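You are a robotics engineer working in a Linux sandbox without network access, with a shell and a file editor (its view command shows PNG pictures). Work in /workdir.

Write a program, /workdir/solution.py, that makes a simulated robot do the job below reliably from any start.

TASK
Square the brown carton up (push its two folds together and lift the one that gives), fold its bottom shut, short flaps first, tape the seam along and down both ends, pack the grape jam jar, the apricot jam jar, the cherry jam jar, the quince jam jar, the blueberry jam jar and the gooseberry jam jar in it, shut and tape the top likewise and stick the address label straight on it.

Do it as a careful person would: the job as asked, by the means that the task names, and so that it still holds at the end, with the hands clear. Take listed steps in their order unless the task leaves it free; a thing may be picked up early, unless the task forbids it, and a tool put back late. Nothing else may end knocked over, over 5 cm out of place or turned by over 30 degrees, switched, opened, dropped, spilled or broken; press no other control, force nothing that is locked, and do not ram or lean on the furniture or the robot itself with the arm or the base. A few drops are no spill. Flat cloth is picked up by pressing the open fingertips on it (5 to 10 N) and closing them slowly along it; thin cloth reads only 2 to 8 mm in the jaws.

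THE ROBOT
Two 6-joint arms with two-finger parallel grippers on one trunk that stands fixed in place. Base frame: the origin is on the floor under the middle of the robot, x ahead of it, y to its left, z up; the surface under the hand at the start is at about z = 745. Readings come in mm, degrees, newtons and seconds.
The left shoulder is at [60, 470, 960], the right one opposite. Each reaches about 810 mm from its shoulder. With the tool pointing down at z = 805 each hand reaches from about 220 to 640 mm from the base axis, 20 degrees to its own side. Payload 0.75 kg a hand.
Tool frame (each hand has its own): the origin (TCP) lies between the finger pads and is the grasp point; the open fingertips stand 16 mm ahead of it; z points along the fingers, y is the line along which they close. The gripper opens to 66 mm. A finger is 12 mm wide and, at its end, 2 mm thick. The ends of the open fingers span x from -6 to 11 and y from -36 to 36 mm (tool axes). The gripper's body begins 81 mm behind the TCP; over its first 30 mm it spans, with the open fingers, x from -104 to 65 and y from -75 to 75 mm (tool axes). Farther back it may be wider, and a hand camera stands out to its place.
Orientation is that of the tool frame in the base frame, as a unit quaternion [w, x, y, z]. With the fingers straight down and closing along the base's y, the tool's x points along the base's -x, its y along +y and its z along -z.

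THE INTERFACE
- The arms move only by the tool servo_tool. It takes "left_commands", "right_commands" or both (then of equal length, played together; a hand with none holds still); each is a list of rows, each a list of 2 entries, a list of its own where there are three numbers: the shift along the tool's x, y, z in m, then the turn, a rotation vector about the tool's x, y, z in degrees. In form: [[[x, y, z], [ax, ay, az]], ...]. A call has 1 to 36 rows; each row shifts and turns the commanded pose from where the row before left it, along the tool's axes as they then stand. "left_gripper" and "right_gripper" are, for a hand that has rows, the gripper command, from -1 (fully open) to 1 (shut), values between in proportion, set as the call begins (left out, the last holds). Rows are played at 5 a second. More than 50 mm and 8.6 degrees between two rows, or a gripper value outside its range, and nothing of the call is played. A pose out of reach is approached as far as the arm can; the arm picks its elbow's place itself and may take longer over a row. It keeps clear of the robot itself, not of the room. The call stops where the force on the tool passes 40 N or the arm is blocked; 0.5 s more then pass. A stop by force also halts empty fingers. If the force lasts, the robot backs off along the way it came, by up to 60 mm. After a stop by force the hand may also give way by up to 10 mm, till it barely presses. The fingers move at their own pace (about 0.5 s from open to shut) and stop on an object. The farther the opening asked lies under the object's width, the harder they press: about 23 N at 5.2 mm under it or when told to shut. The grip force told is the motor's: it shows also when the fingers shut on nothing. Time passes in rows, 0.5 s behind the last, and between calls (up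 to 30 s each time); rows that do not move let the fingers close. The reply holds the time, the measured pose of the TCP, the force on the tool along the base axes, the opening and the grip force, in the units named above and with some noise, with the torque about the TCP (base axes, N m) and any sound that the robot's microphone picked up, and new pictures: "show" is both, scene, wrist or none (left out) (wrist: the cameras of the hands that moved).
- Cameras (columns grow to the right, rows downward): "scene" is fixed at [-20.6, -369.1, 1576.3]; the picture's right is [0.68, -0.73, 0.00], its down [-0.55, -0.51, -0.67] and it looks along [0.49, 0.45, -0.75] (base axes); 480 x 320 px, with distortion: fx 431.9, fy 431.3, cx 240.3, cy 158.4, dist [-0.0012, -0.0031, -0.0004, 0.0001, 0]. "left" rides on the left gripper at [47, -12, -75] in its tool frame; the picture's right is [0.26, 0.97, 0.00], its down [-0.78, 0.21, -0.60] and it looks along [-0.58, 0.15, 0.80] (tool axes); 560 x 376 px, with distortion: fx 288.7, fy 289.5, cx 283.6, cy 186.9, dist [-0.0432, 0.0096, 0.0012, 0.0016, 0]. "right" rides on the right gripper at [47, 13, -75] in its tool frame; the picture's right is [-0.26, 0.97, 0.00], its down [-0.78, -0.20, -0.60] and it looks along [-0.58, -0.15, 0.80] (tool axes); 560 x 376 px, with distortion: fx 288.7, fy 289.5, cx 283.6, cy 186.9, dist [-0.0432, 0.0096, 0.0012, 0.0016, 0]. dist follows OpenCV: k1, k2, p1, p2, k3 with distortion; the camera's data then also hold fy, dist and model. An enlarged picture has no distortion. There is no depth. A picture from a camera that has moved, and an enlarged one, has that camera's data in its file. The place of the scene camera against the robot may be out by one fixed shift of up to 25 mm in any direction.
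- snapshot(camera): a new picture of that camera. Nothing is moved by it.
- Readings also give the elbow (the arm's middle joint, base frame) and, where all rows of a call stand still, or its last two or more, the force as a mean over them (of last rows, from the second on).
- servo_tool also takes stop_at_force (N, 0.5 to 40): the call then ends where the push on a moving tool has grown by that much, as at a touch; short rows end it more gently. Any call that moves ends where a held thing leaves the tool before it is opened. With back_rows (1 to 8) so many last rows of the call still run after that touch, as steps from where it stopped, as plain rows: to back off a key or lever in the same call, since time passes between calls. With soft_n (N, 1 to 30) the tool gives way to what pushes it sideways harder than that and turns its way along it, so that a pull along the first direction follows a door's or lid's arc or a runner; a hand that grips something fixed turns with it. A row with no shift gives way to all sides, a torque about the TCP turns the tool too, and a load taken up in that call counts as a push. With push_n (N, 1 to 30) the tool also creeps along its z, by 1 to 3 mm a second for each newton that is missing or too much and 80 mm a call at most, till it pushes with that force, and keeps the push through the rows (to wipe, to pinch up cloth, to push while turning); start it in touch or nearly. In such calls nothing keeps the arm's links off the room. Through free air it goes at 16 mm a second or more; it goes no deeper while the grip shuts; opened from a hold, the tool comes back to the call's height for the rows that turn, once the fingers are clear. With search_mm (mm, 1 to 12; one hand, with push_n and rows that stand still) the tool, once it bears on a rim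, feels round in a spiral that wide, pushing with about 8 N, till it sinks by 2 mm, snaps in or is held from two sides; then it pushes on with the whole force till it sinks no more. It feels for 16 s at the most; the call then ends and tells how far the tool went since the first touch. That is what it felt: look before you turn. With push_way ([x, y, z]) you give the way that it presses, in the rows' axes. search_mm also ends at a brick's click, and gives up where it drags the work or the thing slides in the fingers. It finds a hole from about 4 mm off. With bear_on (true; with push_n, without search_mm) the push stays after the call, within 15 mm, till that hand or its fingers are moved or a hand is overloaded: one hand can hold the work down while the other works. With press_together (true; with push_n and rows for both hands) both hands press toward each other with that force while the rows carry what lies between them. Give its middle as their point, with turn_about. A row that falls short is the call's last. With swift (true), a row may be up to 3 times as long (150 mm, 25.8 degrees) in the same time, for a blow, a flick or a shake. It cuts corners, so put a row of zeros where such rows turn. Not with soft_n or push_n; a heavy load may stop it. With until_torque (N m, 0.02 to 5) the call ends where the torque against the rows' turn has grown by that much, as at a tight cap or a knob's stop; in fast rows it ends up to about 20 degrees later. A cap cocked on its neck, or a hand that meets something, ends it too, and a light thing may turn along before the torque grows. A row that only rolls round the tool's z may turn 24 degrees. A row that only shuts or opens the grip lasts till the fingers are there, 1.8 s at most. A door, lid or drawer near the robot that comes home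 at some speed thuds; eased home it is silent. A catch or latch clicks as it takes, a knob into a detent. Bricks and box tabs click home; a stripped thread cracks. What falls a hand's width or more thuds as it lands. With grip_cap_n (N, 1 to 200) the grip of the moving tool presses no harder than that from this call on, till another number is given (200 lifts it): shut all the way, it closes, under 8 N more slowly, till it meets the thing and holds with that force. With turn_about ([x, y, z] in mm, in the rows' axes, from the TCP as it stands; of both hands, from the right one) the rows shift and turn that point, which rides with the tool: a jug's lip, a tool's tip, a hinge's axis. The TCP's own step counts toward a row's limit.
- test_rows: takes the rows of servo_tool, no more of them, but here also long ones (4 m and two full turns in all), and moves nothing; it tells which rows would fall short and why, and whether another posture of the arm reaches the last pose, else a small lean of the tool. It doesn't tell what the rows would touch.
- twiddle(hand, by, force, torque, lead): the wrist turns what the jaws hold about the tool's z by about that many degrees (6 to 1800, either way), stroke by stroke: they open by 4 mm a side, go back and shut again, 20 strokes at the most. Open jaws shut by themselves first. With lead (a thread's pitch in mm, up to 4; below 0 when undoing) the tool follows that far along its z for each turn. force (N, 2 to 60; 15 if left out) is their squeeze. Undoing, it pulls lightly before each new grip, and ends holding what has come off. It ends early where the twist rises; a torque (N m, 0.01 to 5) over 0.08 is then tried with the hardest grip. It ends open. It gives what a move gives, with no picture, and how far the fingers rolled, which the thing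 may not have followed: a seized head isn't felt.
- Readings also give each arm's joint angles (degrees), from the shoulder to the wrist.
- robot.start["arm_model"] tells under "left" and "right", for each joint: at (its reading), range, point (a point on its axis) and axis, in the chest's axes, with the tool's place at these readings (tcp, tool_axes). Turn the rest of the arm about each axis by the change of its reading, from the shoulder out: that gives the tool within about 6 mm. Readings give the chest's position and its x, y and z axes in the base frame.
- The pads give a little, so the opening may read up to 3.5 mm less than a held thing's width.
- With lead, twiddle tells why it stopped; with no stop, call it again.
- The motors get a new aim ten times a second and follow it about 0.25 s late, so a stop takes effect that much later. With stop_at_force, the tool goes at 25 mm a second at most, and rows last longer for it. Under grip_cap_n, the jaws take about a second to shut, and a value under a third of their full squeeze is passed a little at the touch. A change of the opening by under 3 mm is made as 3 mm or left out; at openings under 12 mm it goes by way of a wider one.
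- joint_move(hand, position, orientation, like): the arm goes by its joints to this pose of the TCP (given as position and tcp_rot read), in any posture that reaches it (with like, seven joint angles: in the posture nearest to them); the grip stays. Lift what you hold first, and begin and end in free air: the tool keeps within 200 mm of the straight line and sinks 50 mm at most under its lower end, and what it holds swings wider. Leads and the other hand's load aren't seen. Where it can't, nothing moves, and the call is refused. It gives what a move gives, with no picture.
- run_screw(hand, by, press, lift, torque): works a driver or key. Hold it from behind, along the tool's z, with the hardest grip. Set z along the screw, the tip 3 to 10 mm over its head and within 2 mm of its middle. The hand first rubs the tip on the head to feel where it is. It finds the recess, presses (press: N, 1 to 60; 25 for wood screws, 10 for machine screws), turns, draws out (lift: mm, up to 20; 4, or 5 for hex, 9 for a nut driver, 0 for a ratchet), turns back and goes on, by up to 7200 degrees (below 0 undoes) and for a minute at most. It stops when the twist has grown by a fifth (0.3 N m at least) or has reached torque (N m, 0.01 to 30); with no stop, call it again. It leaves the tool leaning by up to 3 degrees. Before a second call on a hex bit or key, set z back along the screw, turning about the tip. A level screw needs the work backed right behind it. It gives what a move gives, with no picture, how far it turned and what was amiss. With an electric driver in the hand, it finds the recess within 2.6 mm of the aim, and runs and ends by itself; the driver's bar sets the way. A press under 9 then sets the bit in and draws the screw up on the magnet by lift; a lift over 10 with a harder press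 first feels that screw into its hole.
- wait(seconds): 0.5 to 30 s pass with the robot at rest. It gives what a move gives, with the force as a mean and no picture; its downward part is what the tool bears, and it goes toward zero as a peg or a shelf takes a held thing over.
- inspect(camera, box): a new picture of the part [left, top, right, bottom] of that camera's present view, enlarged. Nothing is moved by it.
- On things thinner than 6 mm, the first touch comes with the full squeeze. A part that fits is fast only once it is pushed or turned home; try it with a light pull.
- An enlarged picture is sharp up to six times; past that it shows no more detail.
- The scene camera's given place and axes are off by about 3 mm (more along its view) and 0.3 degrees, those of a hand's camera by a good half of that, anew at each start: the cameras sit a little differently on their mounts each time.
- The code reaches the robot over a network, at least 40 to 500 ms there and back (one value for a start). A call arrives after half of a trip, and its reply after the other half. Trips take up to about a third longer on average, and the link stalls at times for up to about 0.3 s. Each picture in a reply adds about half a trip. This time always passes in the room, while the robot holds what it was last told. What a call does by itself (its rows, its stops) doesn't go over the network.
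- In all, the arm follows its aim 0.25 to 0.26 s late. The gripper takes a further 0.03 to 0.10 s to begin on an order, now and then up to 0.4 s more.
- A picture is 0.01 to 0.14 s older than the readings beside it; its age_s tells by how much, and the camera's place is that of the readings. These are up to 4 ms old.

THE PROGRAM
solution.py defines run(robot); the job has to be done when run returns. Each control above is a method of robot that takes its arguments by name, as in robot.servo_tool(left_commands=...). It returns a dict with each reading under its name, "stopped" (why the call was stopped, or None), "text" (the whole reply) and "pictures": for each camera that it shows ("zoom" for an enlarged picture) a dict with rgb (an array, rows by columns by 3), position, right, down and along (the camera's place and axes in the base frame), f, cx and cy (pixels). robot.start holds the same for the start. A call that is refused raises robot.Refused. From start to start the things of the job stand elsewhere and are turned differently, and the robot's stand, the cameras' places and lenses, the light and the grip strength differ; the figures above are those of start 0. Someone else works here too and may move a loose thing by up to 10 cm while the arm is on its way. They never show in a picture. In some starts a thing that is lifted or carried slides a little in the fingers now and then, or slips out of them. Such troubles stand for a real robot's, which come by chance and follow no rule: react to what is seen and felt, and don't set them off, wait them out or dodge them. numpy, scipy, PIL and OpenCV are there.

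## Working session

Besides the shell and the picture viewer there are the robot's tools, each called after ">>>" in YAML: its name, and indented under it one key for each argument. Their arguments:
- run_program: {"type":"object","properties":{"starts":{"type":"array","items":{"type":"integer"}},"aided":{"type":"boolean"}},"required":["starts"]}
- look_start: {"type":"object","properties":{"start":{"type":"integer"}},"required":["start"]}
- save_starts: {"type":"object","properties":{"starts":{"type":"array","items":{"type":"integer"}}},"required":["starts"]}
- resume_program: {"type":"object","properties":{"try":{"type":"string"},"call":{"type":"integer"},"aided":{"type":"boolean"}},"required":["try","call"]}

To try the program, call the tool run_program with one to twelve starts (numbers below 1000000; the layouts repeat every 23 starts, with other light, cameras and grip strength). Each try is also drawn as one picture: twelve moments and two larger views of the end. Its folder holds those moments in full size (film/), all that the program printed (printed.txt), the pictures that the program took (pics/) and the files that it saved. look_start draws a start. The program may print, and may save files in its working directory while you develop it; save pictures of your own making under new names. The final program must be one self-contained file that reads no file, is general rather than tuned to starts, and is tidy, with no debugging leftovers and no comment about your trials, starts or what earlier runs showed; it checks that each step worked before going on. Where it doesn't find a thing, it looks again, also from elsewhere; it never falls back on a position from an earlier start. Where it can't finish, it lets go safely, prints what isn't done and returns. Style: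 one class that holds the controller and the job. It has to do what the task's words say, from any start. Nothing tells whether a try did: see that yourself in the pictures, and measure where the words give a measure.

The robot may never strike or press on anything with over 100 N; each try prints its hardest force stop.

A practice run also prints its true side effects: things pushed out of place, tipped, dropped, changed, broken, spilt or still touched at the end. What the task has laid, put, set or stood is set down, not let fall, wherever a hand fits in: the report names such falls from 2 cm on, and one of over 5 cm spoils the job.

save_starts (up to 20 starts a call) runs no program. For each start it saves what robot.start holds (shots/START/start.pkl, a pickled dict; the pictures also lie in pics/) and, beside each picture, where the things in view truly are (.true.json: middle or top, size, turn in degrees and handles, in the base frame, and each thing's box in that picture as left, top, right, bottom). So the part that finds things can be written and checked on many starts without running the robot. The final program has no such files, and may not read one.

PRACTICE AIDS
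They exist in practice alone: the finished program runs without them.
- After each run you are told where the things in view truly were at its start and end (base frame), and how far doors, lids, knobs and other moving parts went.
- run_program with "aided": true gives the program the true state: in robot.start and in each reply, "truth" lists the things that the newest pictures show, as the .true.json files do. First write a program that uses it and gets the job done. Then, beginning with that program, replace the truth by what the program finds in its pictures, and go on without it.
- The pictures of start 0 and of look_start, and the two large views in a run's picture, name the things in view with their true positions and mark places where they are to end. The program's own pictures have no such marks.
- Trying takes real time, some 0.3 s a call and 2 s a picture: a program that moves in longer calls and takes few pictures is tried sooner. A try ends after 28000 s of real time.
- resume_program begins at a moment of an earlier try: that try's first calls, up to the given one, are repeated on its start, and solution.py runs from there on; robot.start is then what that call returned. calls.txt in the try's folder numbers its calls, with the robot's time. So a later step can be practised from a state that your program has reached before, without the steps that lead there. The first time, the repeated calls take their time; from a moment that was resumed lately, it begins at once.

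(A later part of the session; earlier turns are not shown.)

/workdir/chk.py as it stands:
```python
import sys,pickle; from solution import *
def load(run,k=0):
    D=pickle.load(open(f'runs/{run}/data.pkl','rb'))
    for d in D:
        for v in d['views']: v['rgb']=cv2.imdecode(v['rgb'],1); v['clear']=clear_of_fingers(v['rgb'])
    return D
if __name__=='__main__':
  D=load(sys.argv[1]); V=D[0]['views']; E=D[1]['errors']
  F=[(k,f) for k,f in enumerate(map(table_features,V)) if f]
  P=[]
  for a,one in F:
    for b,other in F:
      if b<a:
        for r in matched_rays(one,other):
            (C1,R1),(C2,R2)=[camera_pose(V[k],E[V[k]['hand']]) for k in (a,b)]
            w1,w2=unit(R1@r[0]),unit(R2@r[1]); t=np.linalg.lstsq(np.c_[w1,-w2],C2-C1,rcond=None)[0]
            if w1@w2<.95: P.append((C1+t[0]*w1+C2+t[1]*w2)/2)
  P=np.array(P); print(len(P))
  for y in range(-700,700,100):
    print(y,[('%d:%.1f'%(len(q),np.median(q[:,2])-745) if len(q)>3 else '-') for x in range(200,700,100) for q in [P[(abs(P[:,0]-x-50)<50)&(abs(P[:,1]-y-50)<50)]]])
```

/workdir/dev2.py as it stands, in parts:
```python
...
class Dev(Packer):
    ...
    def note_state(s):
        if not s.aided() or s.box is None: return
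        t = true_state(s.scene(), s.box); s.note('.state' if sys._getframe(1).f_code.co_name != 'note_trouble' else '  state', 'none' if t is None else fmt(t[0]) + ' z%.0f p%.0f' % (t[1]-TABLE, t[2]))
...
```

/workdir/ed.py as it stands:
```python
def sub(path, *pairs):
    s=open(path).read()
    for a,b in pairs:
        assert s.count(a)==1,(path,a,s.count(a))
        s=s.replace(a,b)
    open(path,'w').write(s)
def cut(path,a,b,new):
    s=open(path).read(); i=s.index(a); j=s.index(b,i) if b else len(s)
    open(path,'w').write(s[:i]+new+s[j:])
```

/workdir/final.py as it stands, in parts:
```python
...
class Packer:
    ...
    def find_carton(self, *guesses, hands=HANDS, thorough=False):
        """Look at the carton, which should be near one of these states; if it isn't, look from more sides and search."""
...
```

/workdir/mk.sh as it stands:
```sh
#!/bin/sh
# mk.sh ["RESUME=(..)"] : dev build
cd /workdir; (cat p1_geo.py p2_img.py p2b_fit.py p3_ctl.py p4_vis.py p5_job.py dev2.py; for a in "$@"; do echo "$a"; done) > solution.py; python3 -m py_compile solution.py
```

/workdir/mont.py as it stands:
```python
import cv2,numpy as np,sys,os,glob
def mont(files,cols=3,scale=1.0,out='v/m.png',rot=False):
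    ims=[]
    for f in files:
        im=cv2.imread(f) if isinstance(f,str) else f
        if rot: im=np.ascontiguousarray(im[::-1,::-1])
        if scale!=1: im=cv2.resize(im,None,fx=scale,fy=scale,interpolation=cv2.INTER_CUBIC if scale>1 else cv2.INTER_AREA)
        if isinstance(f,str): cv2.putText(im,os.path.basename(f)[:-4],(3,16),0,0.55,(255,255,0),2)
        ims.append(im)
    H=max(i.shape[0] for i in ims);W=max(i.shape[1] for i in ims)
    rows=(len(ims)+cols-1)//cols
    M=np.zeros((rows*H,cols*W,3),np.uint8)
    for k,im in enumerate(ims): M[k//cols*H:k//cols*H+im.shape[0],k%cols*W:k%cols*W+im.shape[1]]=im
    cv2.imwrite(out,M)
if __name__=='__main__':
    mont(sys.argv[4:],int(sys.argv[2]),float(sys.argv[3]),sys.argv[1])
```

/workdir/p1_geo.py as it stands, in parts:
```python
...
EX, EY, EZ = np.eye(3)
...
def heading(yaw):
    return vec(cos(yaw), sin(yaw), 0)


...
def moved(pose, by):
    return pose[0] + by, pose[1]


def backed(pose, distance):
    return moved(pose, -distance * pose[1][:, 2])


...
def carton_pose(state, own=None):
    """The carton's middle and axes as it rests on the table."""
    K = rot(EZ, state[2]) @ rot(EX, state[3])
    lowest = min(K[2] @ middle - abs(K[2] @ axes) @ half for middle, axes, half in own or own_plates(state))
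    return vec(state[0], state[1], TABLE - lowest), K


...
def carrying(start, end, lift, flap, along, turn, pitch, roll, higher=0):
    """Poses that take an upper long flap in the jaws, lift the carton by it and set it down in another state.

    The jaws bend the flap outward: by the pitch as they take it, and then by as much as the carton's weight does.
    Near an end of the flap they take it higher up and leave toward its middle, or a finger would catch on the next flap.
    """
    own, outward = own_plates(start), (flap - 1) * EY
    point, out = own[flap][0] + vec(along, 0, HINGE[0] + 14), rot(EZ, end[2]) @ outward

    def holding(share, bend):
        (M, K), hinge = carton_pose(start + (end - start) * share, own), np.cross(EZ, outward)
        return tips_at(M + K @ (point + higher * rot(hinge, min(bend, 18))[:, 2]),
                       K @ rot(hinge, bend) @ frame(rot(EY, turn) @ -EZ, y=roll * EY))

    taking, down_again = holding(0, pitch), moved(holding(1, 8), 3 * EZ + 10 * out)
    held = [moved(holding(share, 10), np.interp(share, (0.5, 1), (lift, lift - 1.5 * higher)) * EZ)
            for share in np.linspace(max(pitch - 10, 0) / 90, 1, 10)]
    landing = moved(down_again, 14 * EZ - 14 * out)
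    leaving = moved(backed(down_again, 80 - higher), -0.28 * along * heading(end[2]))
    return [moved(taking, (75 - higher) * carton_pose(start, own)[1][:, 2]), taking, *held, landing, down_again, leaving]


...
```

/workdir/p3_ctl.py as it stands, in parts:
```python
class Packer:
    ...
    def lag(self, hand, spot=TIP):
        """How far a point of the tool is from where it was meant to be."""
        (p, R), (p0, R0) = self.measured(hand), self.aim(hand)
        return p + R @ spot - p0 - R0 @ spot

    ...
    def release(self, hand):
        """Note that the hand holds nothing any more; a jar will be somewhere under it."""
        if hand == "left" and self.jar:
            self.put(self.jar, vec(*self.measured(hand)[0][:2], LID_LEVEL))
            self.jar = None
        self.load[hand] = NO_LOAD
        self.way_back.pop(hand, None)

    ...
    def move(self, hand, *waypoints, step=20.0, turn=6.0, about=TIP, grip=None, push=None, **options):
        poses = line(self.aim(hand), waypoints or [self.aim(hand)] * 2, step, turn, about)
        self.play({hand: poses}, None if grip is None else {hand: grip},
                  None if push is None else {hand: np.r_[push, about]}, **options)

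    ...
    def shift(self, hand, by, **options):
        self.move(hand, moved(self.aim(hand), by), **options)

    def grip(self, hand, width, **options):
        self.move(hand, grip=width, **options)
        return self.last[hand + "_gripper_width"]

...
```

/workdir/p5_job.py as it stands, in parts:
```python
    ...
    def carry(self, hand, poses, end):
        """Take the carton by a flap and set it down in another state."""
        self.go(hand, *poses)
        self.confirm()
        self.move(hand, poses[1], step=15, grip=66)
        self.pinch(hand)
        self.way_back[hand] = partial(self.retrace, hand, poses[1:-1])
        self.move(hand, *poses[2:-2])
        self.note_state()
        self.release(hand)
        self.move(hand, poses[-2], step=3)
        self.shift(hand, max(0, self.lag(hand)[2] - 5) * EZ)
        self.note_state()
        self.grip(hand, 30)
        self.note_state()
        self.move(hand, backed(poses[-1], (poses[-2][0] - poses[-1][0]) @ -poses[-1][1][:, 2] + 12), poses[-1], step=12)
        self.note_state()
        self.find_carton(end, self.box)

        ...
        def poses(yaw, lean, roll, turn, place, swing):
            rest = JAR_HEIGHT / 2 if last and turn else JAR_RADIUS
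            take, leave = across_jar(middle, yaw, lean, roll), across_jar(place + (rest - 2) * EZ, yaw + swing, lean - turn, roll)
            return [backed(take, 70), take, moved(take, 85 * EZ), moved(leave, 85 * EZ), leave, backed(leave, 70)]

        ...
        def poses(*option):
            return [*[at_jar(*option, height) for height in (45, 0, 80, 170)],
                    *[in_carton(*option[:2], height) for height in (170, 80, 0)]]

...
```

```bash
cd /workdir && python3 - <<'E'
from ed import *
sub('p1_geo.py',
("""    leaving = moved(backed(down_again, 80 - higher), -0.28 * along * heading(end[2]))
    return [moved(taking, (75 - higher) * carton_pose(start, own)[1][:, 2]), taking, *held, landing, down_again, leaving]
""","""    leaving = [moved(backed(down_again, back), -0.28 * along * heading(end[2])) for back in (12, 80 - higher)]
    return [moved(taking, (75 - higher) * carton_pose(start, own)[1][:, 2]), taking, *held, landing, down_again, *leaving]
"""))
cut('p5_job.py','        self.way_back[hand] = partial(self.retrace, hand, poses[1:-1])','        self.find_carton(end, self.box)','''        self.way_back[hand] = partial(self.retrace, hand, poses[1:-2])
        self.move(hand, *poses[2:-3])
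        self.note_state()
        self.release(hand)
        self.move(hand, poses[-3], step=3)
        self.shift(hand, max(0, self.lag(hand)[2] - 5) * EZ)
        self.note_state()
        self.grip(hand, 30)
        self.note_state()
        self.move(hand, *poses[-2:], step=12)
        self.note_state()
''')
E
./mk.sh MAXTROUBLE=3 "RESUME=('129_start235',1)" "AT=(103,(352,-10,6.1,90,36.4))" "UNTIL=2"; awk '/MARK 2/,0' runs/136_start269/log.txt | cut -c1-190 | head -150
```

```text
MARK 2 call 160 t328 cpu37 mb244
  BOX 333 19 y-35.1 r0 k91.1 [2 1 -6 -4|1 2 -0 -2] 0.88/356
ROLL ('right', 0, -10, 1) 3
.163 s roll_flap:1835 |r [406 -52 1023] e[-1 -3.8 4.7] F[-10 -12 -6] w66
.conf 333 19 y-35.1 r0 k91.8 [2 3 -5 -4|1 2 -0 -2] 0.83/293
.166 p roll_flap:1837 |r [414 -41 951] e[-0.6 -1.8 1.6] F[-3 -4 -2] w44
.167 p pinch:1680 |r [415 -39 951] e[-0.2 -0.5 1.7] F[6 7 2] w3
.168 p roll_flap:1839 |r [390 -24 938] e[-0.4 -1.5 2.4] F[0 -2 3] w3
.169 p roll_flap:1841 |r [402 -29 947] e[-0.4 1.3 1.8] F[4 6 2] w3
.170 p roll_flap:1842 |r [402 -29 947] e[-0.3 1.4 1.8] F[3 4 2] w31
.171 p roll_flap:1843 |r [374 -27 1015] e[0.9 -0.9 0.5] F[1 2 -1] w31
.172 s park:1286 |r [290 -294 1133] e[2.2 1.8 1.2] F[5 4 4] w31
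.173 p park:1288 |r [289 -294 1132] e[1.5 1.7 0.6] F[5 4 5] w65
  BOX 329 11 y-28.6 r0 k86.0 [0 23 -6 -3|2 2 0 -2] 0.86/368
ROLL ('left', 0, -20, 1) 2
.176 s roll_flap:1835 |l [248 89 1016] e[-1.5 3.3 1.3] F[-5 7 -3] w65
.conf 328 12 y-28.3 r0 k84.8 [-1 20 -8 -2|1 1 0 -2] 0.83/245
.179 p roll_flap:1837 |l [239 64 950] e[-0.1 0.8 1.2] F[-1 1 0] w44
.180 p pinch:1680 |l [239 64 950] e[-0.1 0.7 1.3] F[-1 2 0] w3
.181 p roll_flap:1839 |l [265 45 938] e[-2 -0.7 2.3] F[2 -3 5] w3
.182 p roll_flap:1841 |l [256 52 947] e[0.4 -0.6 1.2] F[8 -10 3] w3
.183 p roll_flap:1842 |l [256 52 947] e[0.4 -0.6 1.2] F[2 -3 1] w29
.184 p roll_flap:1843 |l [291 62 1012] e[0.8 1 0.5] F[-2 2 -2] w29
.185 s park:1286 |l [289 293 1133] e[0.8 -2.6 1.5] F[6 -3 5] w29
.186 p park:1288 |l [289 293 1133] e[0.8 -2.6 1.3] F[2 -1 2] w65
  BOX 333 13 y-26.4 r0 k85.0 [-1 21 -5 21|1 2 2 -1] 0.86/387
.189 s crease_short_flaps:1863 |l [269 51 1023] e[0.6 3.4 2.8] F[-2 7 -1] w65
.190 s crease_short_flaps:1863 |r [550 -254 1244] e[-2 -5.4 0.2] F[-7 -6 -5] w65
.191 s crease_short_flaps:1863 |r [501 -27 1267] e[0 -5.3 4 ] F[-9 -7 -3] w65
.192 s crease_short_flaps:1863 |r [394 -32 1024] e[1.1 -3.2 5 ] F[-11 -12 -5] w65
.conf 333 13 y-26.9 r0 k84.5 [-2 21 -5 19|1 2 2 -1] 0.81/148
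.195 p crease_short_flaps:1865 |l [267 50 983] e[-1.5 1.7 0.6] F[-3 6 -2] w44 |r [394 -30 982] e[1 -0.8 -0.3] F[5 4 1] w44
.196 p crease_short_flaps:1869 |l [289 38 971] e[-0.3 0.3 0.1] F[1 -4 2] w44
.197 p crease_short_flaps:1869 |r [370 -19 970] e[-3 0.1 0 ] F[-7 -6 -3] w44
.198 p crease_short_flaps:1870 |l [275 44 1019] e[-0.1 -0.7 -1.5] F[0 -2 -1] w44 |r [386 -25 1021] e[-0.9 0.4 0.5] F[-4 -2 -3] w44
.199 s park:1286 |l [290 294 1133] e[2.3 -2.1 1.1] F[6 -4 5] w44
.200 p park:1288 |l [290 294 1133] e[2 -2.1 1.3] F[-1 0 1] w65
.201 s park:1286 |r [510 -31 1271] e[1 4.4 -3.4] F[11 8 3] w44
.202 s park:1286 |r [544 -256 1229] e[2.4 4.2 -0.2] F[10 6 5] w44
.203 s park:1286 |r [289 -294 1132] e[1.7 2.1 0.6] F[5 5 5] w44
.204 p park:1288 |r [289 -294 1132] e[1.3 2 0.4] F[5 3 2] w65
  BOX 320 17 y-28.5 r0 k87.9 [-1 54 -5 53|1 2 1 -1] 0.86/368
.207 s hold_short_flaps:1880 |l [320 36 1233] e[0.1 3 8.4] F[2 1 4] w65
.208 s hold_short_flaps:1880 |l [259 76 1009] e[2.6 -1.6 8 ] F[0 0 3] w65
.209 s hold_short_flaps:1881 |r [332 -12 1009] e[-1.7 -2.8 4.5] F[-6 -11 -4] w65
.conf 319 18 y-27.5 r0 k87.1 [-3 54 -7 53|1 2 1 -1] 0.86/124
.212 p hold_short_flaps:1883 |l [270 69 924] e[0.5 -1.2 3.8] F[2 -1 0] w0
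.213 p hold_short_flaps:1884 |r [328 -5 930] e[3.3 -0.7 4 ] F[-1 -1 0] w66
.214 p hold_short_flaps:1885 |r [311 3 923] e[-0.5 -0.6 0.8] F[-2 -7 2] w65
.215 p hold_short_flaps:1891 |l [239 90 1014] e[1.4 2.3 -0.8] F[0 2 -1] w0
.216 s start_long_flap:1905 |l [239 88 1160] e[2.3 0.4 -5.4] F[0 2 -6] w0
.217 s start_long_flap:1905 |l [186 -33 1211] e[2.8 -2.6 0.5] F[2 -9 1] w0
.218 s start_long_flap:1905 |l [232 145 975] e[1.2 -1.3 -0.2] F[3 -8 -1] w0
.219 p start_long_flap:1906 |l [281 120 934] e[0.1 0 -1.2] F[0 -4 -4] w40
.220 p pinch:1680 |l [283 120 934] e[1.4 1.1 -0.3] F[0 -3 1] w3
.221 p start_long_flap:1908 |l [275 107 928] e[1 2.2 0.3] F[-1 6 6] w3
LONG [1.  2.2 0.3] 2.9
.222 p shut_flaps:1927 |r [313 4 995] e[-0.8 1.2 0 ] F[6 10 1] w65
.223 p shut_flaps:1928 |l [263 95 927] e[-8.9 -6.3 5.4] F[-6 3 18] w4
.224 s shut_flaps:1938 |r [247 -95 1114] e[3 1.5 0.1] F[6 8 5] w65
.225 s shut_flaps:1938 |r [256 -74 1028] e[-0.2 1.3 7.4] F[1 0 4] w65
.226 p shut_flaps:1939 |r [260 -66 986] e[-0.4 0.5 -0.1] F[0 -2 -2] w0
.227 p shut_flaps:1940 |r [298 -12 957] e[6.1 -4 3.1] F[0 -4 2] w0
.228 p shut_flaps:1942 |r [309 -8 949] e[-38.4 26.6 21.8] F[-16 -4 23] w0
.229 p shut_flaps:1945 |l [278 108 930] e[2.9 0 -0.2] F[4 -8 0] w3
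.230 p shut_flaps:1946 |l [278 108 930] e[3 -0.2 -0.2] F[0 2 0] w30
.231 p shut_flaps:1947 |l [216 119 967] e[-0.3 -0.7 0.4] F[-1 -3 0] w30
.232 s shut_flaps:1956 |l [216 119 1111] e[0.1 -0.3 -5.1] F[0 0 -6] w30
.233 s shut_flaps:1956 |l [318 67 1037] e[-1 -2.1 7.8] F[1 -1 4] w30
.234 p shut_flaps:1957 |l [318 67 1037] e[-1.3 -3 7.6] F[-1 -1 -1] w66
.235 p shut_flaps:1958 |l [301 32 960] e[2.9 0.9 7.6] F[-1 0 5] w66
.236 p shut_flaps:1959 |l [299 30 931] e[1.2 0 -0.3] F[1 1 14] w65
.237 p shut_flaps:1963 |r [270 -49 1015] e[1.1 0.6 0 ] F[2 3 1] w0
.238 s park:1286 |r [287 -294 1128] e[-0.4 1.6 -4.1] F[0 1 -4] w0
.239 p park:1288 |r [287 -295 1129] e[-1.1 0.8 -3.1] F[-1 1 -5] w66
  BOX 321 13 y-28.1 r0 k93.0 [90 90 90 90|1 2 1 -1] 0.85/161
MARK shut1 call 240 t501 cpu48 mb244
SWERVE (-15, -5) 1
.241 s look:1360 |r [336 -439 1003] e[1.8 1.9 4.7] F[1 1 3] w66
.see find tape gun 311 -436 -11 0.89/50 
.243 s take_gun:2007 |r [423 -308 1020] e[2.7 -2 0.9] F[8 0 2] w66
.244 s take_gun:2007 |r [323 -438 896] e[3.5 -0.2 1.3] F[8 1 -2] w66
.245 s take_gun:2007 |r [323 -438 828] e[3.7 -0.3 3.4] F[2 -1 4] w66
.246 p take_gun:2008 |r [337 -441 796] e[-1.5 0.4 -0.1] F[-2 2 -1] w56
.see take_gun tape gun 311 -436 -11 0.81/59 
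.248 p settle:1133 |r [339 -440 796] e[0.1 0.9 0.1] F[2 3 -1] w56
.249 p take_gun:2011 |r [358 -444 767] e[0.2 0.8 0.3] F[0 0 0] w56
.250 p take_gun:2012 |r [359 -444 768] e[1.3 1.2 0.7] F[0 0 -1] w22
.251 p take_gun:2018 |r [356 -444 797] e[-2.2 0.7 -0.1] F[-1 1 -1] w22
.252 p take_gun:2019 |r [358 -443 853] e[1.5 1.5 0.9] F[1 2 0] w22
  seat [46.9 -6.9 36.2] 0.42 
SWERVE (-15, -5) 1
.254 p glide:1153 |r [436 -53 1125] e[0.4 0.6 -1.3] F[-7 -11 -8] w22
.255 p glide:1153 |r [419 -28 1150] e[-0.8 0.6 -2.3] F[-3 -4 -9] w22
  seat [47.5 -7.  36.8] 0.42 
SWERVE (-15, -5) 2
.257 p tape_end:2168 |l [297 29 931] e[-0.4 -0.5 -0.4] F[-1 0 13] w65
.258 p run_tape:2080 |r [419 -26 1068] e[0.2 0.2 1.5] F[4 3 -2] w22
.259 p run_tape:2081 |r [419 -22 1067] e[0.6 -3 -0.2] F[-2 -5 -7] w22
.260 p bear:1138 |r [411 -15 1068] e[-7.5 4 0.6] F[0 -8 -7] w22 HEARD rip
.261 p bear:1143 |r [403 -10 1068] e[-7.5 5.4 0.7] F[4 1 -3] w23
.262 p bear:1143 |r [402 -9 1069] e[-5.6 4.5 1.2] F[8 2 -1] w23
.263 p run_tape:2083 |r [400 -8 1091] e[-7.8 5.2 -2.1] F[6 2 -4] w23
.264 p run_tape:2092 |r [384 -8 1117] e[-2.1 2.7 -0.6] F[5 7 -1] w23
.265 p run_tape:2093 |r [371 -1 1114] e[0.3 1.3 0.7] F[-1 0 -6] w23
.266 p bear:1138 |r [375 -6 1110] e[4 -2.9 -3.9] F[0 -2 -1] w23
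.267 p bear:1143 |r [378 -10 1102] e[6.7 -7.5 -8.7] F[1 -6 -3] w23
.268 p bear:1143 |r [380 -11 1090] e[8.7 -8.6 -13.3] F[3 0 -2] w23
.269 p run_tape:2095 |r [359 1 1087] e[25.7 -16.9 -15.7] F[5 -6 -7] w24
.270 p hold_aside:2124 |l [299 96 991] e[-0.1 -1.3 -0.4] F[1 -4 1] w66
.271 s hold_aside:2126 |l [350 106 1068] e[-3.2 0.5 1.7] F[-9 5 -3] w66
.272 s hold_aside:2126 |l [338 75 989] e[2 0.4 8.6] F[2 -1 4] w66
.273 p hold_aside:2127 |l [338 72 937] e[1.5 -2.9 6.2] F[-2 0 2] w65
.274 p hold_aside:2128 |l [336 73 931] e[-0.8 -1.7 1.6] F[-2 0 16] w66
.275 p run_tape:2097 |r [220 101 1071] e[69.6 -21.5 -8.8] F[14 -21 -7] w30 HEARD snap
.276 p run_tape:2098 |r [126 134 1067] e[-1.9 -0.7 -4.2] F[0 2 1] w22
.277 p run_tape:2099 |r [104 151 1050] e[4.7 -1.4 7 ] F[1 -7 -3] w22
.278 p run_tape:2100 |r [95 152 1039] e[-4.7 -0.7 15.3] F[1 -6 2] w22
.279 p bear:1138 |r [118 149 1039] e[18.3 -3.9 15.2] F[3 -18 -2] w21
.280 p bear:1143 |r [118 148 1037] e[13.2 -2.2 13.3] F[-6 15 4] w21
.281 p bear:1138 |r [118 148 1037] e[13.3 -2.2 13.3] F[-5 11 2] w21
.282 p bear:1143 |r [131 141 1038] e[11.3 -1.7 14.5] F[-2 -4 -1] w21
.283 p bear:1143 |r [131 140 1038] e[10.6 -1.4 14.2] F[-3 -2 0] w21
  give 18
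.284 p run_tape:2106 |r [132 140 1034] e[10.9 -1 19.1] F[-6 7 4] w21
.285 p bear:1138 |r [132 140 1034] e[11 -1 19.2] F[-5 6 3] w21
  give 18
.286 p run_tape:2106 |r [130 141 1030] e[9.1 -0.1 23.9] F[-8 14 7] w22
.287 p bear:1138 |r [130 141 1030] e[9.1 -0.4 23.5] F[-6 14 6] w22
  give 18
.288 p run_tape:2106 |r [128 142 1025] e[7.1 1 28.1] F[-2 -4 4] w23
.289 p run_tape:2108 |r [164 115 1073] e[6.8 -0.9 42.1] F[-4 0 12] w23
.290 p run_tape:2112 |r [161 126 1067] e[22.4 -0.3 32.5] F[4 6 7] w24
.291 p run_tape:2113 |r [140 123 1112] e[-2.2 0.3 0.2] F[-1 5 -5] w19
heard ripsnap
.292 p run_tape:2115 |l [335 74 990] e[-1.7 0 0.5] F[-4 2 -2] w66
.293 p run_tape:2116 |r [415 -26 1140] e[0.8 -0.7 -0.7] F[-3 -5 -9] w19
  seat [46.9 -6.7 47. ] 0.19 
.295 p glide:1153 |r [368 -439 930] e[0.3 0 1.2] F[6 5 -8] w19
.296 p glide:1153 |r [357 -446 925] e[0.8 -1.1 2.5] F[0 -1 -1] w19
.297 p glide:1153 |r [356 -444 854] e[-1.2 0.8 1.4] F[0 2 -10] w19
  seat [ 47.  -11.1  40.8] 0.35 
.299 p put_gun:2055 |r [355 -445 788] e[-1.9 -0.2 0.4] F[-2 -1 -8] w19
.300 p put_gun:2056 |r [356 -444 764] e[-1.4 0.6 1.1] F[-1 2 -5] w19
.301 p put_gun:2060 |r [355 -446 764] e[-1.8 -1 1 ] F[-3 -3 2] w19
.302 p put_gun:2061 |r [356 -446 764] e[-1.1 -0.9 1.5] F[-1 -2 2] w56
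.303 p draw_off:2478 |r [323 -436 829] e[1 1.5 2.5] F[1 2 2] w56
.304 s park:1286 |l [289 293 1132] e[1.5 -2.7 0.7] F[6 -3 4] w66
.305 s park:1286 |r [318 -439 892] e[-3.6 -1.6 -4.6] F[0 -1 -5] w56
.306 s park:1286 |r [358 -215 1080] e[-0.6 -2.8 -1.5] F[-6 -4 -4] w56
```

>>> resume_program:
  try: "129_start235"
  call: 103
  aided: true

```text
start 235: the program ran to its end; ended at 525 s after 93 calls; force stops 0; side effects: jam carton back is still touched; jam carton back top is still touched; picture: runs/138_start235/film.png
truly, at the start (base frame, mm): grape jam jar middle [246.0, 241.0, 783.0], turned -63.0 degrees; brown carton inside top [295.0, -126.0, 818.0], turned -3.0 degrees; apricot jam jar middle [274.0, 156.0, 783.0], turned -85.0 degrees; cherry jam jar middle [329.0, 269.0, 783.0], turned -51.0 degrees; quince jam jar middle [358.0, 184.0, 783.0], turned -76.0 degrees; blueberry jam jar middle [412.0, 297.0, 783.0], turned -71.0 degrees; gooseberry jam jar middle [441.0, 212.0, 783.0], turned -59.0 degrees; address label middle [411.0, -288.0, 820.0], turned -122.0 degrees; brown carton front top flap middle [303.0, 0.0, 747.0], turned to 0.0 degrees (shut 90.0, open 0.0); brown carton left top flap middle [272.0, -2.0, 753.0], turned to 0.0 degrees (shut 90.0, open 0.0); brown carton back top flap middle [442.0, -8.0, 756.0], turned to 0.0 degrees (shut 90.0, open 0.0); brown carton left wall middle [268.0, -82.0, 753.0], turned to 2.0 degrees (shut 90.0, open 0.0); brown carton back wall middle [437.0, -92.0, 756.0], turned to 178.0 degrees (shut 90.0, open 0.0); brown carton right top flap middle [472.0, -14.0, 749.0], turned to -0.0 degrees (shut 90.0, open 0.0); brown carton left bottom flap middle [263.0, -162.0, 753.0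], turned to 0.0 degrees (shut 90.0, open 0.0); brown carton front bottom flap middle [293.0, -167.0, 747.0], turned to 0.0 degrees (shut 90.0, open 0.0)
truly, at the end (base frame, mm): brown carton middle [147.0, -207.0, 901.0], turned -32.0 degrees; grape jam jar middle [245.0, 244.0, 783.0], turned -64.0 degrees; apricot jam jar middle [274.0, 158.0, 783.0], turned -86.0 degrees; cherry jam jar middle [329.0, 271.0, 783.0], turned -52.0 degrees; quince jam jar middle [357.0, 187.0, 783.0], turned -77.0 degrees; blueberry jam jar middle [413.0, 299.0, 783.0], turned -72.0 degrees; gooseberry jam jar middle [441.0, 213.0, 783.0], turned -60.0 degrees; address label middle [411.0, -287.0, 820.0], turned -122.0 degrees; brown carton right top flap middle [234.0, -359.0, 836.0], turned to 0.5 degrees (shut 90.0, open 0.0); brown carton right wall middle [270.0, -289.0, 819.0], turned to 18.6 degrees (shut 90.0, open 0.0); brown carton back wall middle [231.0, -272.0, 808.0], turned to 161.4 degrees (shut 90.0, open 0.0); brown carton right bottom flap middle [305.0, -219.0, 803.0], turned to -0.9 degrees (shut 90.0, open 0.0); red tape gun middle [347.0, -492.0, 774.0], turned -1.0 degrees; brown carton back bottom flap middle [268.0, -199.0, 790.0], turned to -1.5 degrees (shut 90.0, open 0.0); label feeder middle [433.0, -301.0, 782.0], turned -122.0 degrees; brown carton front top flap middle [110.0, -281.0, 918.0], turned to -0.2 degrees (shut 90.0, open 0.0)
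truly, parts that move: brown carton front top flap turns from 90 (shut) to 0 (open) degrees: 0 at the start, -0.2 to 0.8 on the way, -0.2 at the end; brown carton left top flap turns from 90 (shut) to 0 (open) degrees: 0 at the start, -1.4 to 1.2 on the way, 0.3 at the end; brown carton back top flap turns from 90 (shut) to 0 (open) degrees: 0 at the start, -1 to 1.5 on the way, 0.7 at the end; brown carton left wall turns from 90 (shut) to 0 (open) degrees: 2 at the start, 2 to 47 on the way, 19 at the end; brown carton back wall turns from 90 (shut) to 0 (open) degrees: 178 at the start, 133 to 178 on the way, 161.4 at the end; brown carton right top flap turns from 90 (shut) to 0 (open) degrees: -0 at the start, -0 to 1.2 on the way, 0.5 at the end; brown carton left bottom flap turns from 90 (shut) to 0 (open) degrees: 0 at the start, -0.6 to 0.2 on the way, 0.2 at the end; brown carton front bottom flap turns from 90 (shut) to 0 (open) degrees: 0 at the start, -0.2 to 0.1 on the way, -0.1 at the end
Trouble: the carton isn't to be seen
Trouble: the carton isn't to be seen
Trouble: the jaws missed the flap
EXC squaring the carton up KeyError('enough')
```

```bash
cd /workdir; cut -c1-170 runs/138_start235/log.txt | head -50
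```

```text
  BOX 352 -11 y6.0 r90 k36.6 [0 5 -7 -4|-0 -0 1 0] 0.71/315 err 1 -3 -0 -0 -1 0 0 -6 -3
== 1 squaring the carton up
MARK 1 call 106 t273 cpu2 mb123
STAND right [365. -55.  57.] 13
.107 s carry:1688 |r [350 -161 858] e[4.1 1 6.4] F[1 0 3] w66
.conf 352 -10 y5.9 r90 k37.3 [1 5 -5 -3|-0 -0 1 0] 0.72/238
.111 p carry:1690 |r [339 -113 851] e[-2 -0.3 0 ] F[-2 -2 0] w66
.112 p pinch:1683 |r [341 -113 852] e[0.2 -0.4 0.9] F[0 -1 0] w3
.113 p carry:1693 |r [316 -48 986] e[0.8 0.4 1.4] F[2 4 1] w2
.state 386 -54 y56.6 r177 k133.0 [0 5 -7 -4|-5 -0 -0 -1] z132 p0
.115 p carry:1696 |r [304 -41 975] e[1.2 0.4 4.4] F[0 -1 0] w2
.116 p carry:1697 |r [304 -41 975] e[1.2 0.4 4.4] F[0 -2 0] w2
.state 375 -47 y57.1 r176 k133.0 [0 5 -7 -4|-5 -0 -0 -1] z122 p-0
.118 p carry:1699 |r [304 -40 975] e[1.1 1.5 3.7] F[4 6 3] w30
.state 381 -51 y57.0 r180 k133.0 [0 5 -7 -4|-5 -0 -0 -1] z119 p0
.120 p carry:1701 |r [302 -30 1022] e[0.5 0.7 -0.7] F[3 5 1] w30
.state 380 -50 y56.2 r180 k133.0 [0 5 -7 -4|-5 -0 -0 -1] z119 p0
.122 s park:1288 |r [290 -295 1132] e[2.2 1.4 0.8] F[6 4 5] w30
.123 p park:1290 |r [289 -294 1132] e[1.2 1.7 0.8] F[6 3 4] w66
  BOX 382 -51 y57.1 r0 k46.9 [-0 0 -4 -2|2 3 0 -0] 0.82/415 err 2 -1 1 -0 -0 -0 0 1 -2
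.127 s square_up:1738 |l [436 161 896] e[0.8 -1.8 7.4] F[2 -1 3] w66
.128 s square_up:1738 |r [508 -375 1017] e[1.2 2.1 8 ] F[2 2 5] w66
.129 s square_up:1738 |r [332 -263 892] e[2.9 1.8 3.9] F[1 2 3] w66
.conf 382 -50 y56.9 r0 k45.9 [1 1 -5 -3|2 2 -0 -0] 0.83/195
.133 p square_up:1740 |l [419 105 889] e[-2.1 0.2 0.4] F[-4 2 -1] w60 |r [341 -207 889] e[-2 0 0.4] F[-2 0 -1] w60
.134 p square_up:1741 |l [419 102 890] e[-1 0.3 1.9] F[-3 1 0] w26 |r [345 -205 888] e[0.6 -0.9 -0.3] F[2 0 -3] w26
.135 p square_up:1742 |l [423 118 888] e[0.1 0 -0.1] F[0 0 -2] w26 |r [341 -220 889] e[0.1 -0.2 0.1] F[0 0 -2] w26
.136 p square_up:1743 |l [423 118 889] e[-0.4 -0.2 0.3] F[-1 0 -1] w14 |r [341 -220 890] e[-0.2 0.7 1.7] F[1 1 2] w14
.137 p square_up:1744 |l [425 115 888] e[4.2 5.5 -0.5] F[-1 4 0] w14 |r [344 -212 888] e[0.2 -0.8 0.1] F[-1 -3 0] w11
.138 p square_up:1745 |l [411 68 886] e[5.2 8.3 -2.1] F[-2 6 0] w13 |r [367 -169 889] e[8.4 -7.3 0.3] F[3 -4 1] w14
.state 387 -57 y78.5 r-2 k2.1 [0 -0 -5 0|2 3 0 -0] z119 p-0
.141 p square_up:1748 |l [426 124 889] e[-0.5 -0.3 0.4] F[2 -1 -2] w12 |r [339 -226 888] e[0 0.4 -0.3] F[3 3 -3] w12
.142 s park:1288 |l [431 166 957] e[-1.7 -0.6 -6.5] F[-1 0 -5] w12
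.143 s park:1288 |l [289 296 1127] e[0.9 0.1 -4.1] F[1 1 -4] w12
.144 p park:1290 |l [289 297 1127] e[0.8 0.9 -4.3] F[-3 1 -3] w66
.145 s park:1288 |r [329 -268 958] e[-2.8 0.7 -5.2] F[-2 1 -6] w12
.146 s park:1288 |r [510 -384 1080] e[-0.8 -1.9 -10.4] F[2 -3 -5] w13
.147 s park:1288 |r [290 -298 1131] e[2.3 -1.9 -0.4] F[-1 -2 -4] w15
.148 p park:1290 |r [288 -297 1132] e[0.2 -0.6 -0.2] F[-2 -2 -2] w66
.151 s look:1362 |l [200 99 1162] e[0 3.1 1.4] F[-4 10 -8] w66
.153 s park:1288 |l [289 294 1133] e[1.3 -1.9 1 ] F[6 -4 5] w66
.154 s look:1362 |r [199 -197 1160] e[-0.7 -2.4 -0.3] F[-2 -7 -7] w66
.156 s park:1288 |r [289 -295 1132] e[1 1.2 0.5] F[6 4 6] w66
  BOX 266 -312 y230.0 r90 k4.4 [0 0 0 0|0 0 0 0] 0.15/195
TROUBLE wrapped:2707/set_up:1809/square_up:1750/find_carton:1462 the carton isn't to be seen call 157
  state 199 -254 y-31.0 r-91 k19.1 [-0 -1 -1 -2|2 1 0 -0] z114 p-2
.159 p let_go:2496 |l [288 295 1132] e[0.1 -0.8 0 ] F[2 -2 1] w66
.160 p draw_off:2486 |l [290 310 1206] e[-1.1 -0.5 -0.8] F[0 -1 0] w66
.161 p let_go:2496 |r [288 -295 1132] e[0.5 0.5 0.1] F[1 1 0] w66
.162 p draw_off:2486 |r [291 -311 1206] e[0 -0.4 -0.9] F[-1 0 -2] w66
```

View /workdir/runs/138_start235/film.png

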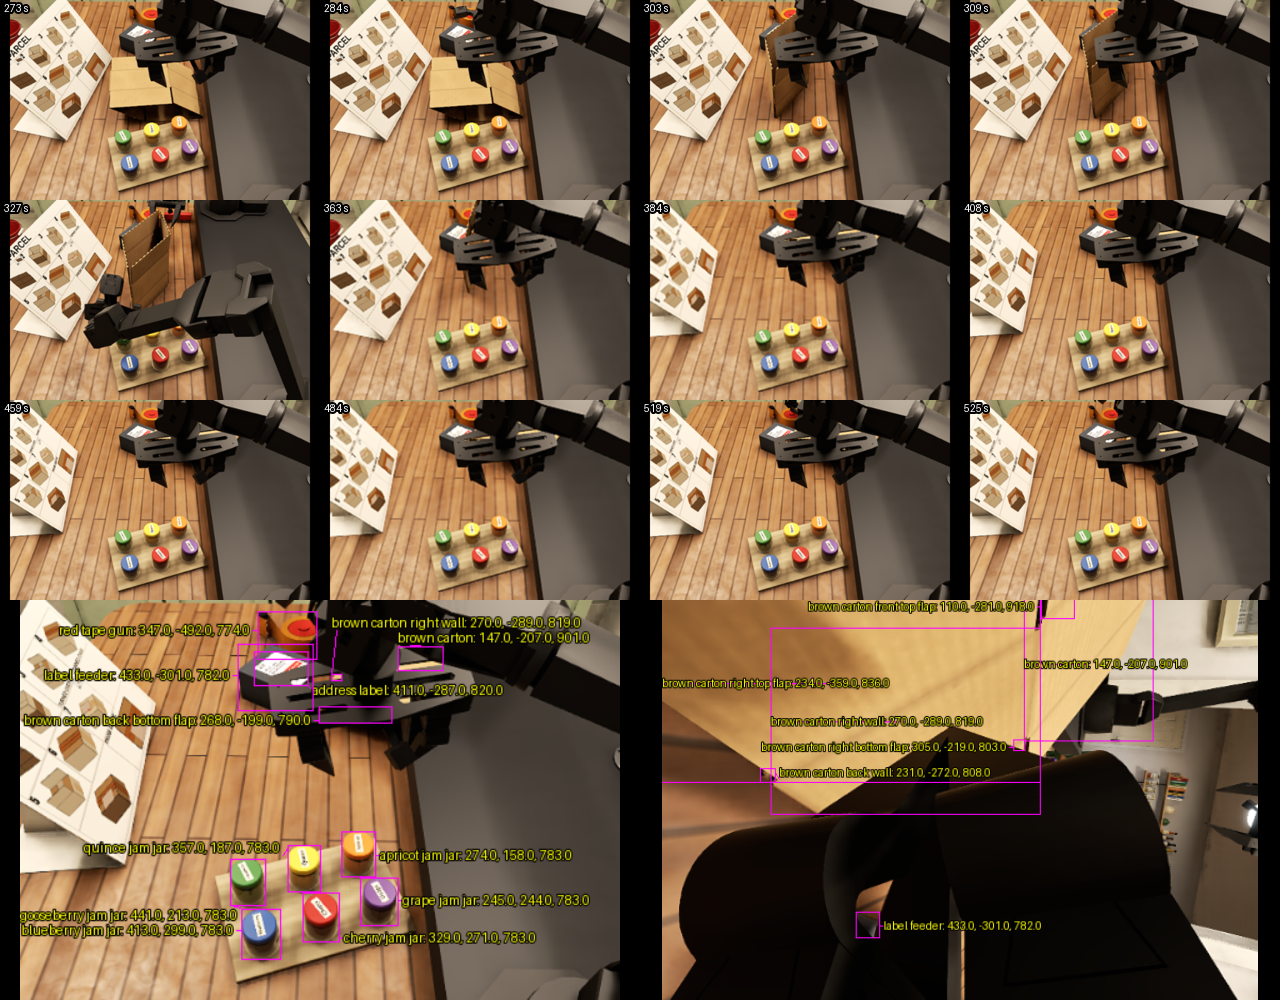

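```bash
cd /workdir && ls runs/138_start235/pics | head -60 | tr '\n' ' '; cat t57.py; for f in runs/136_*/log.txt runs/129_*/log.txt; do echo "$f $(grep -E 'square_up:17(3|4)[0-9] .*\|r' $f | grep -E '^\.[0-9]+ p' | sed -n '5,6p' | sed -E 's/.*\|l \[[^]]*\] e(\[[^]]*\]) F[^w]*(w[0-9]+) \|r \[[^]]*\] e(\[[^]]*\]) F[^w]*(w[0-9]+).*/\1\2 \3\4/' | tr '\n' '/')"; done
```

```text
130_right.json 130_right.png 131_left.json 131_left.png 132_right.json 132_right.png 133_scene.json 133_scene.png 135_left.json 135_left.png 136_right.json 136_right.png 137_scene.json 137_scene.png 141_scene.json 141_scene.png 144_scene.json 144_scene.png 146_scene.json 146_scene.png 148_scene.json 148_scene.png 151_left.json 151_left.png 152_right.json 152_right.png 153_scene.json 153_scene.png 157_left.json 157_left.png 158_right.json 158_right.png 159_scene.json 159_scene.png 166_scene.json 166_scene.png 177_left.json 177_left.png 178_right.json 178_right.png 180_left.json 180_left.png 183_right.json 183_right.png 186_scene.json 186_scene.png 187_scene.json 187_scene.png 194_left.json 194_left.png 195_right.json 195_right.png 197_left.json 197_left.png 201_right.json 201_right.png 203_scene.json 203_scene.png 204_scene.json 204_scene.png from chk import *; from mont import mont
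import sys
D=load(sys.argv[1]); lo,hi=int(sys.argv[2]),int(sys.argv[3])
ims=[]
for d in D:
    if lo<=d['n']<=hi:
        for v in d['views']:
            im=v['rgb'][::-1,::-1,::-1].copy(); cv2.putText(im,f"{d['kind']} {v['n']} {v['hand']}",(3,16),0,0.55,(255,255,0),2); ims.append(im)
mont(ims,int(sys.argv[4]) if len(sys.argv)>4 else 2,float(sys.argv[5]) if len(sys.argv)>5 else 0.8,'v/m.png')
runs/136_start253/log.txt [0.1 1 -0.7]w15 [-0.2 -0.5 0.3]w15/[2.9 4 -0.3]w15 [1 -2.7 -0.2]w15/
runs/136_start254/log.txt [0.9 1.4 0.5]w15 [1 -0.2 1.1]w15/[2.6 3.2 0.8]w14 [3 -3 0.7]w15/
runs/136_start255/log.txt [-0.2 0.2 0.4]w15 [0.7 -0.5 1.8]w15/[1.9 2.8 -1.5]w15 [4.1 -4.3 0.8]w14/
runs/136_start258/log.txt [0.8 1 0.6]w14 [-0.9 -0.4 -0.6]w14/[3.9 4.8 -0.4]w14 [-0.8 -3.1 -0.1]w14/
runs/136_start259/log.txt [0 0.5 0.5]w15 [0.6 -1.1 0.1]w15/[0.8 2.4 0.1]w15 [4.1 -4.6 0.1]w15/
runs/136_start261/log.txt [-0.5 1.1 -0.4]w12 [1.3 -1.9 0.4]w12/[1.3 2.8 -0.5]w12 [3 -4.6 0.7]w11/
runs/136_start263/log.txt [-0.5 0.2 0.4]w15 [1.2 -0.8 0.7]w15/[1 3.1 0 ]w15 [2.7 -3.1 0.4]w14/
runs/136_start268/log.txt [0.1 1 0.3]w14 [0.6 -1.4 1.6]w14/[0.6 4.2 -2.7]w14 [2.4 -4.4 -0.4]w14/
runs/136_start269/log.txt [0.6 1.3 0 ]w14 [0.7 -1.5 1.1]w15/[1.9 2.2 -0.6]w14 [4.1 -4.4 -0.3]w14/
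runs/136_start270/log.txt [-0.5 -0.2 -0.6]w15 [1.8 -1.3 0.4]w15/[2 2.3 -0.6]w15 [1.9 -3.9 -0.4]w14/
runs/136_start273/log.txt [-0.4 1.2 0.4]w15 [0.2 -1.3 0.4]w15/[1.6 4.3 -0.3]w14 [2.9 -3.6 -0.1]w15/
runs/136_start275/log.txt [-0.3 0.7 0.4]w15 [-0.8 -1.4 -1.6]w14/[-3.1 0.2 -0.4]w14 [2.6 -4.2 0.6]w13/
runs/129_start233/log.txt 
runs/129_start234/log.txt 
runs/129_start235/log.txt 
runs/129_start237/log.txt 
runs/129_start239/log.txt 
runs/129_start241/log.txt 
runs/129_start242/log.txt 
runs/129_start243/log.txt 
runs/129_start244/log.txt 
runs/129_start248/log.txt 
runs/129_start249/log.txt 
runs/129_start251/log.txt 
```

```bash
cd /workdir && python3 - <<'E'
import cv2
from mont import mont
P='runs/138_start235/pics/'
ims=[cv2.imread(P+n+'.png') for n in ('157_left','158_right','159_scene','166_scene')]
ims=[cv2.resize(i,(560,376)) for i in ims]
ims[0]=ims[0][::-1,::-1].copy(); ims[1]=ims[1][::-1,::-1].copy()
mont(ims,2,1.0,'v/m.png')
E
grep -n "square_up" runs/136_start258/log.txt | cut -c1-170 | head -24; grep -n "square_up" runs/134_start235/log.txt | cut -c1-170 | head -14
```

```text
190:.193 s square_up:1735 |l [431 162 896] e[0.5 -2.7 7.5] F[2 -2 4] w66
191:.194 s square_up:1735 |r [523 -376 1027] e[0.8 2.1 8 ] F[1 1 4] w66
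192:.195 s square_up:1735 |r [347 -266 892] e[3.2 1.3 3.5] F[2 1 2] w66
194:.198 p square_up:1737 |l [417 105 889] e[-1.9 -0.7 0.8] F[-2 1 0] w60 |r [354 -209 888] e[-1.8 -0.1 -0.7] F[-2 -1 -2] w60
195:.199 p square_up:1738 |l [418 104 891] e[-0.5 0.6 2.2] F[-7 4 0] w26 |r [356 -206 888] e[-0.3 0 -0.4] F[0 0 -2] w26
196:.200 p square_up:1739 |l [419 117 888] e[-0.5 -0.5 -0.1] F[5 -2 -2] w26 |r [355 -220 888] e[0.5 0.2 0 ] F[3 1 -2] w26
197:.201 p square_up:1740 |l [420 117 888] e[-0.2 -0.4 -0.2] F[4 -3 -2] w14 |r [355 -220 889] e[0.6 0.3 0.1] F[3 0 -1] w14
198:.202 p square_up:1741 |l [419 110 889] e[0.8 1 0.6] F[-1 0 0] w14 |r [355 -212 888] e[-0.9 -0.4 -0.6] F[-2 0 -2] w14
199:.203 p square_up:1742 |l [409 65 888] e[3.9 4.8 -0.4] F[2 1 -1] w14 |r [368 -166 888] e[-0.8 -3.1 -0.1] F[-5 -3 0] w14
200:.205 p square_up:1745 |l [423 126 889] e[0.3 0.1 0.4] F[2 0 -1] w14 |r [351 -229 888] e[-0.5 -0.4 -0.3] F[0 0 -3] w14
209:.215 s square_up:1735 |l [427 147 896] e[0.5 -2.9 7.5] F[2 -1 4] w66
210:.216 s square_up:1735 |r [528 -372 1032] e[0.7 1.8 8.1] F[1 1 4] w66
211:.217 s square_up:1735 |r [347 -260 892] e[3.3 1.9 4 ] F[1 2 2] w66
213:.220 p square_up:1737 |l [413 91 889] e[-1.3 -0.1 0.3] F[0 0 -1] w60 |r [355 -204 889] e[-0.5 -0.3 0.7] F[-2 -1 0] w60
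214:.221 p square_up:1738 |l [413 89 889] e[-0.4 0.4 0.8] F[-4 4 0] w26 |r [355 -201 889] e[-0.9 -0.2 0.2] F[-2 0 -1] w26
215:.222 p square_up:1739 |l [414 90 890] e[-0.7 -0.6 1.1] F[1 -1 -1] w26 |r [356 -202 888] e[-0.2 0.2 0 ] F[-1 0 -1] w26
216:.223 p square_up:1740 |l [414 90 890] e[-0.6 -0.6 1.1] F[2 -2 -1] w26 |r [356 -202 888] e[-0.1 0.2 0 ] F[-1 0 0] w26
217:.224 p square_up:1741 |l [414 82 890] e[1.2 0.6 1.3] F[4 -1 0] w26 |r [357 -194 888] e[-0.7 -0.3 -0.2] F[-2 -1 -2] w26
218:.225 p square_up:1742 |l [403 23 887] e[11.1 8.2 -1.2] F[3 2 -1] w24 |r [378 -131 887] e[0.9 -4 -1.3] F[1 -4 0] w25
219:.227 p square_up:1745 |l [418 111 888] e[-0.1 -0.3 -0.4] F[5 -3 -2] w27 |r [351 -223 889] e[-0.3 0.5 0.7] F[0 0 -2] w24
38:.147 s square_up:1737 |l [401 156 895] e[0.4 -2.7 6.8] F[2 0 4] w66
39:.148 s square_up:1737 |r [513 -384 1021] e[1 1.7 8 ] F[1 0 4] w66
40:.149 s square_up:1737 |r [321 -274 891] e[3 1.1 3 ] F[2 1 1] w66
42:.153 p square_up:1739 |l [388 100 889] e[-1.3 0.6 0.7] F[-3 2 -1] w60 |r [328 -216 888] e[-1.6 0 -0.4] F[-2 0 -2] w60
43:.154 p square_up:1740 |l [389 97 889] e[-0.3 0.4 0.9] F[-2 2 -1] w26 |r [329 -214 888] e[-0.8 -0.3 -0.2] F[-3 -1 -1] w26
44:.155 p square_up:1741 |l [391 112 889] e[0 -0.7 0.7] F[0 -1 -1] w26 |r [329 -230 889] e[0.5 0.1 0.7] F[3 1 -1] w26
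45:.156 p square_up:1742 |l [392 112 890] e[0.6 -1.1 1.3] F[4 -3 -2] w13 |r [329 -230 889] e[0.5 0 0.7] F[2 -1 -1] w13
46:.157 p square_up:1743 |l [390 105 889] e[0.2 1 0.7] F[-1 1 0] w13 |r [329 -222 888] e[-0.4 -1.1 -0.3] F[2 -1 -4] w13
47:.158 p square_up:1744 |l [381 57 889] e[4.3 4.1 0.9] F[-1 3 -1] w13 |r [341 -173 888] e[-1.2 -2 -0.4] F[-5 -2 -1] w13
49:.161 p square_up:1747 |l [393 119 888] e[0.1 0.1 -0.4] F[1 -1 -2] w13 |r [326 -236 888] e[-0.3 -0.1 0 ] F[2 -1 0] w13
58:.172 s square_up:1737 |l [400 144 896] e[0 -3.4 7.3] F[2 -1 4] w66
59:.173 s square_up:1737 |r [517 -374 1024] e[1.3 2.5 7.8] F[1 1 4] w66
60:.174 s square_up:1737 |r [322 -263 892] e[3 1.3 3.3] F[3 1 2] w66
62:.178 p square_up:1739 |l [386 89 888] e[-2.5 0.4 -0.7] F[-5 2 -1] w60 |r [332 -207 889] e[1.3 -1.1 0.5] F[1 -1 -2] w60
```

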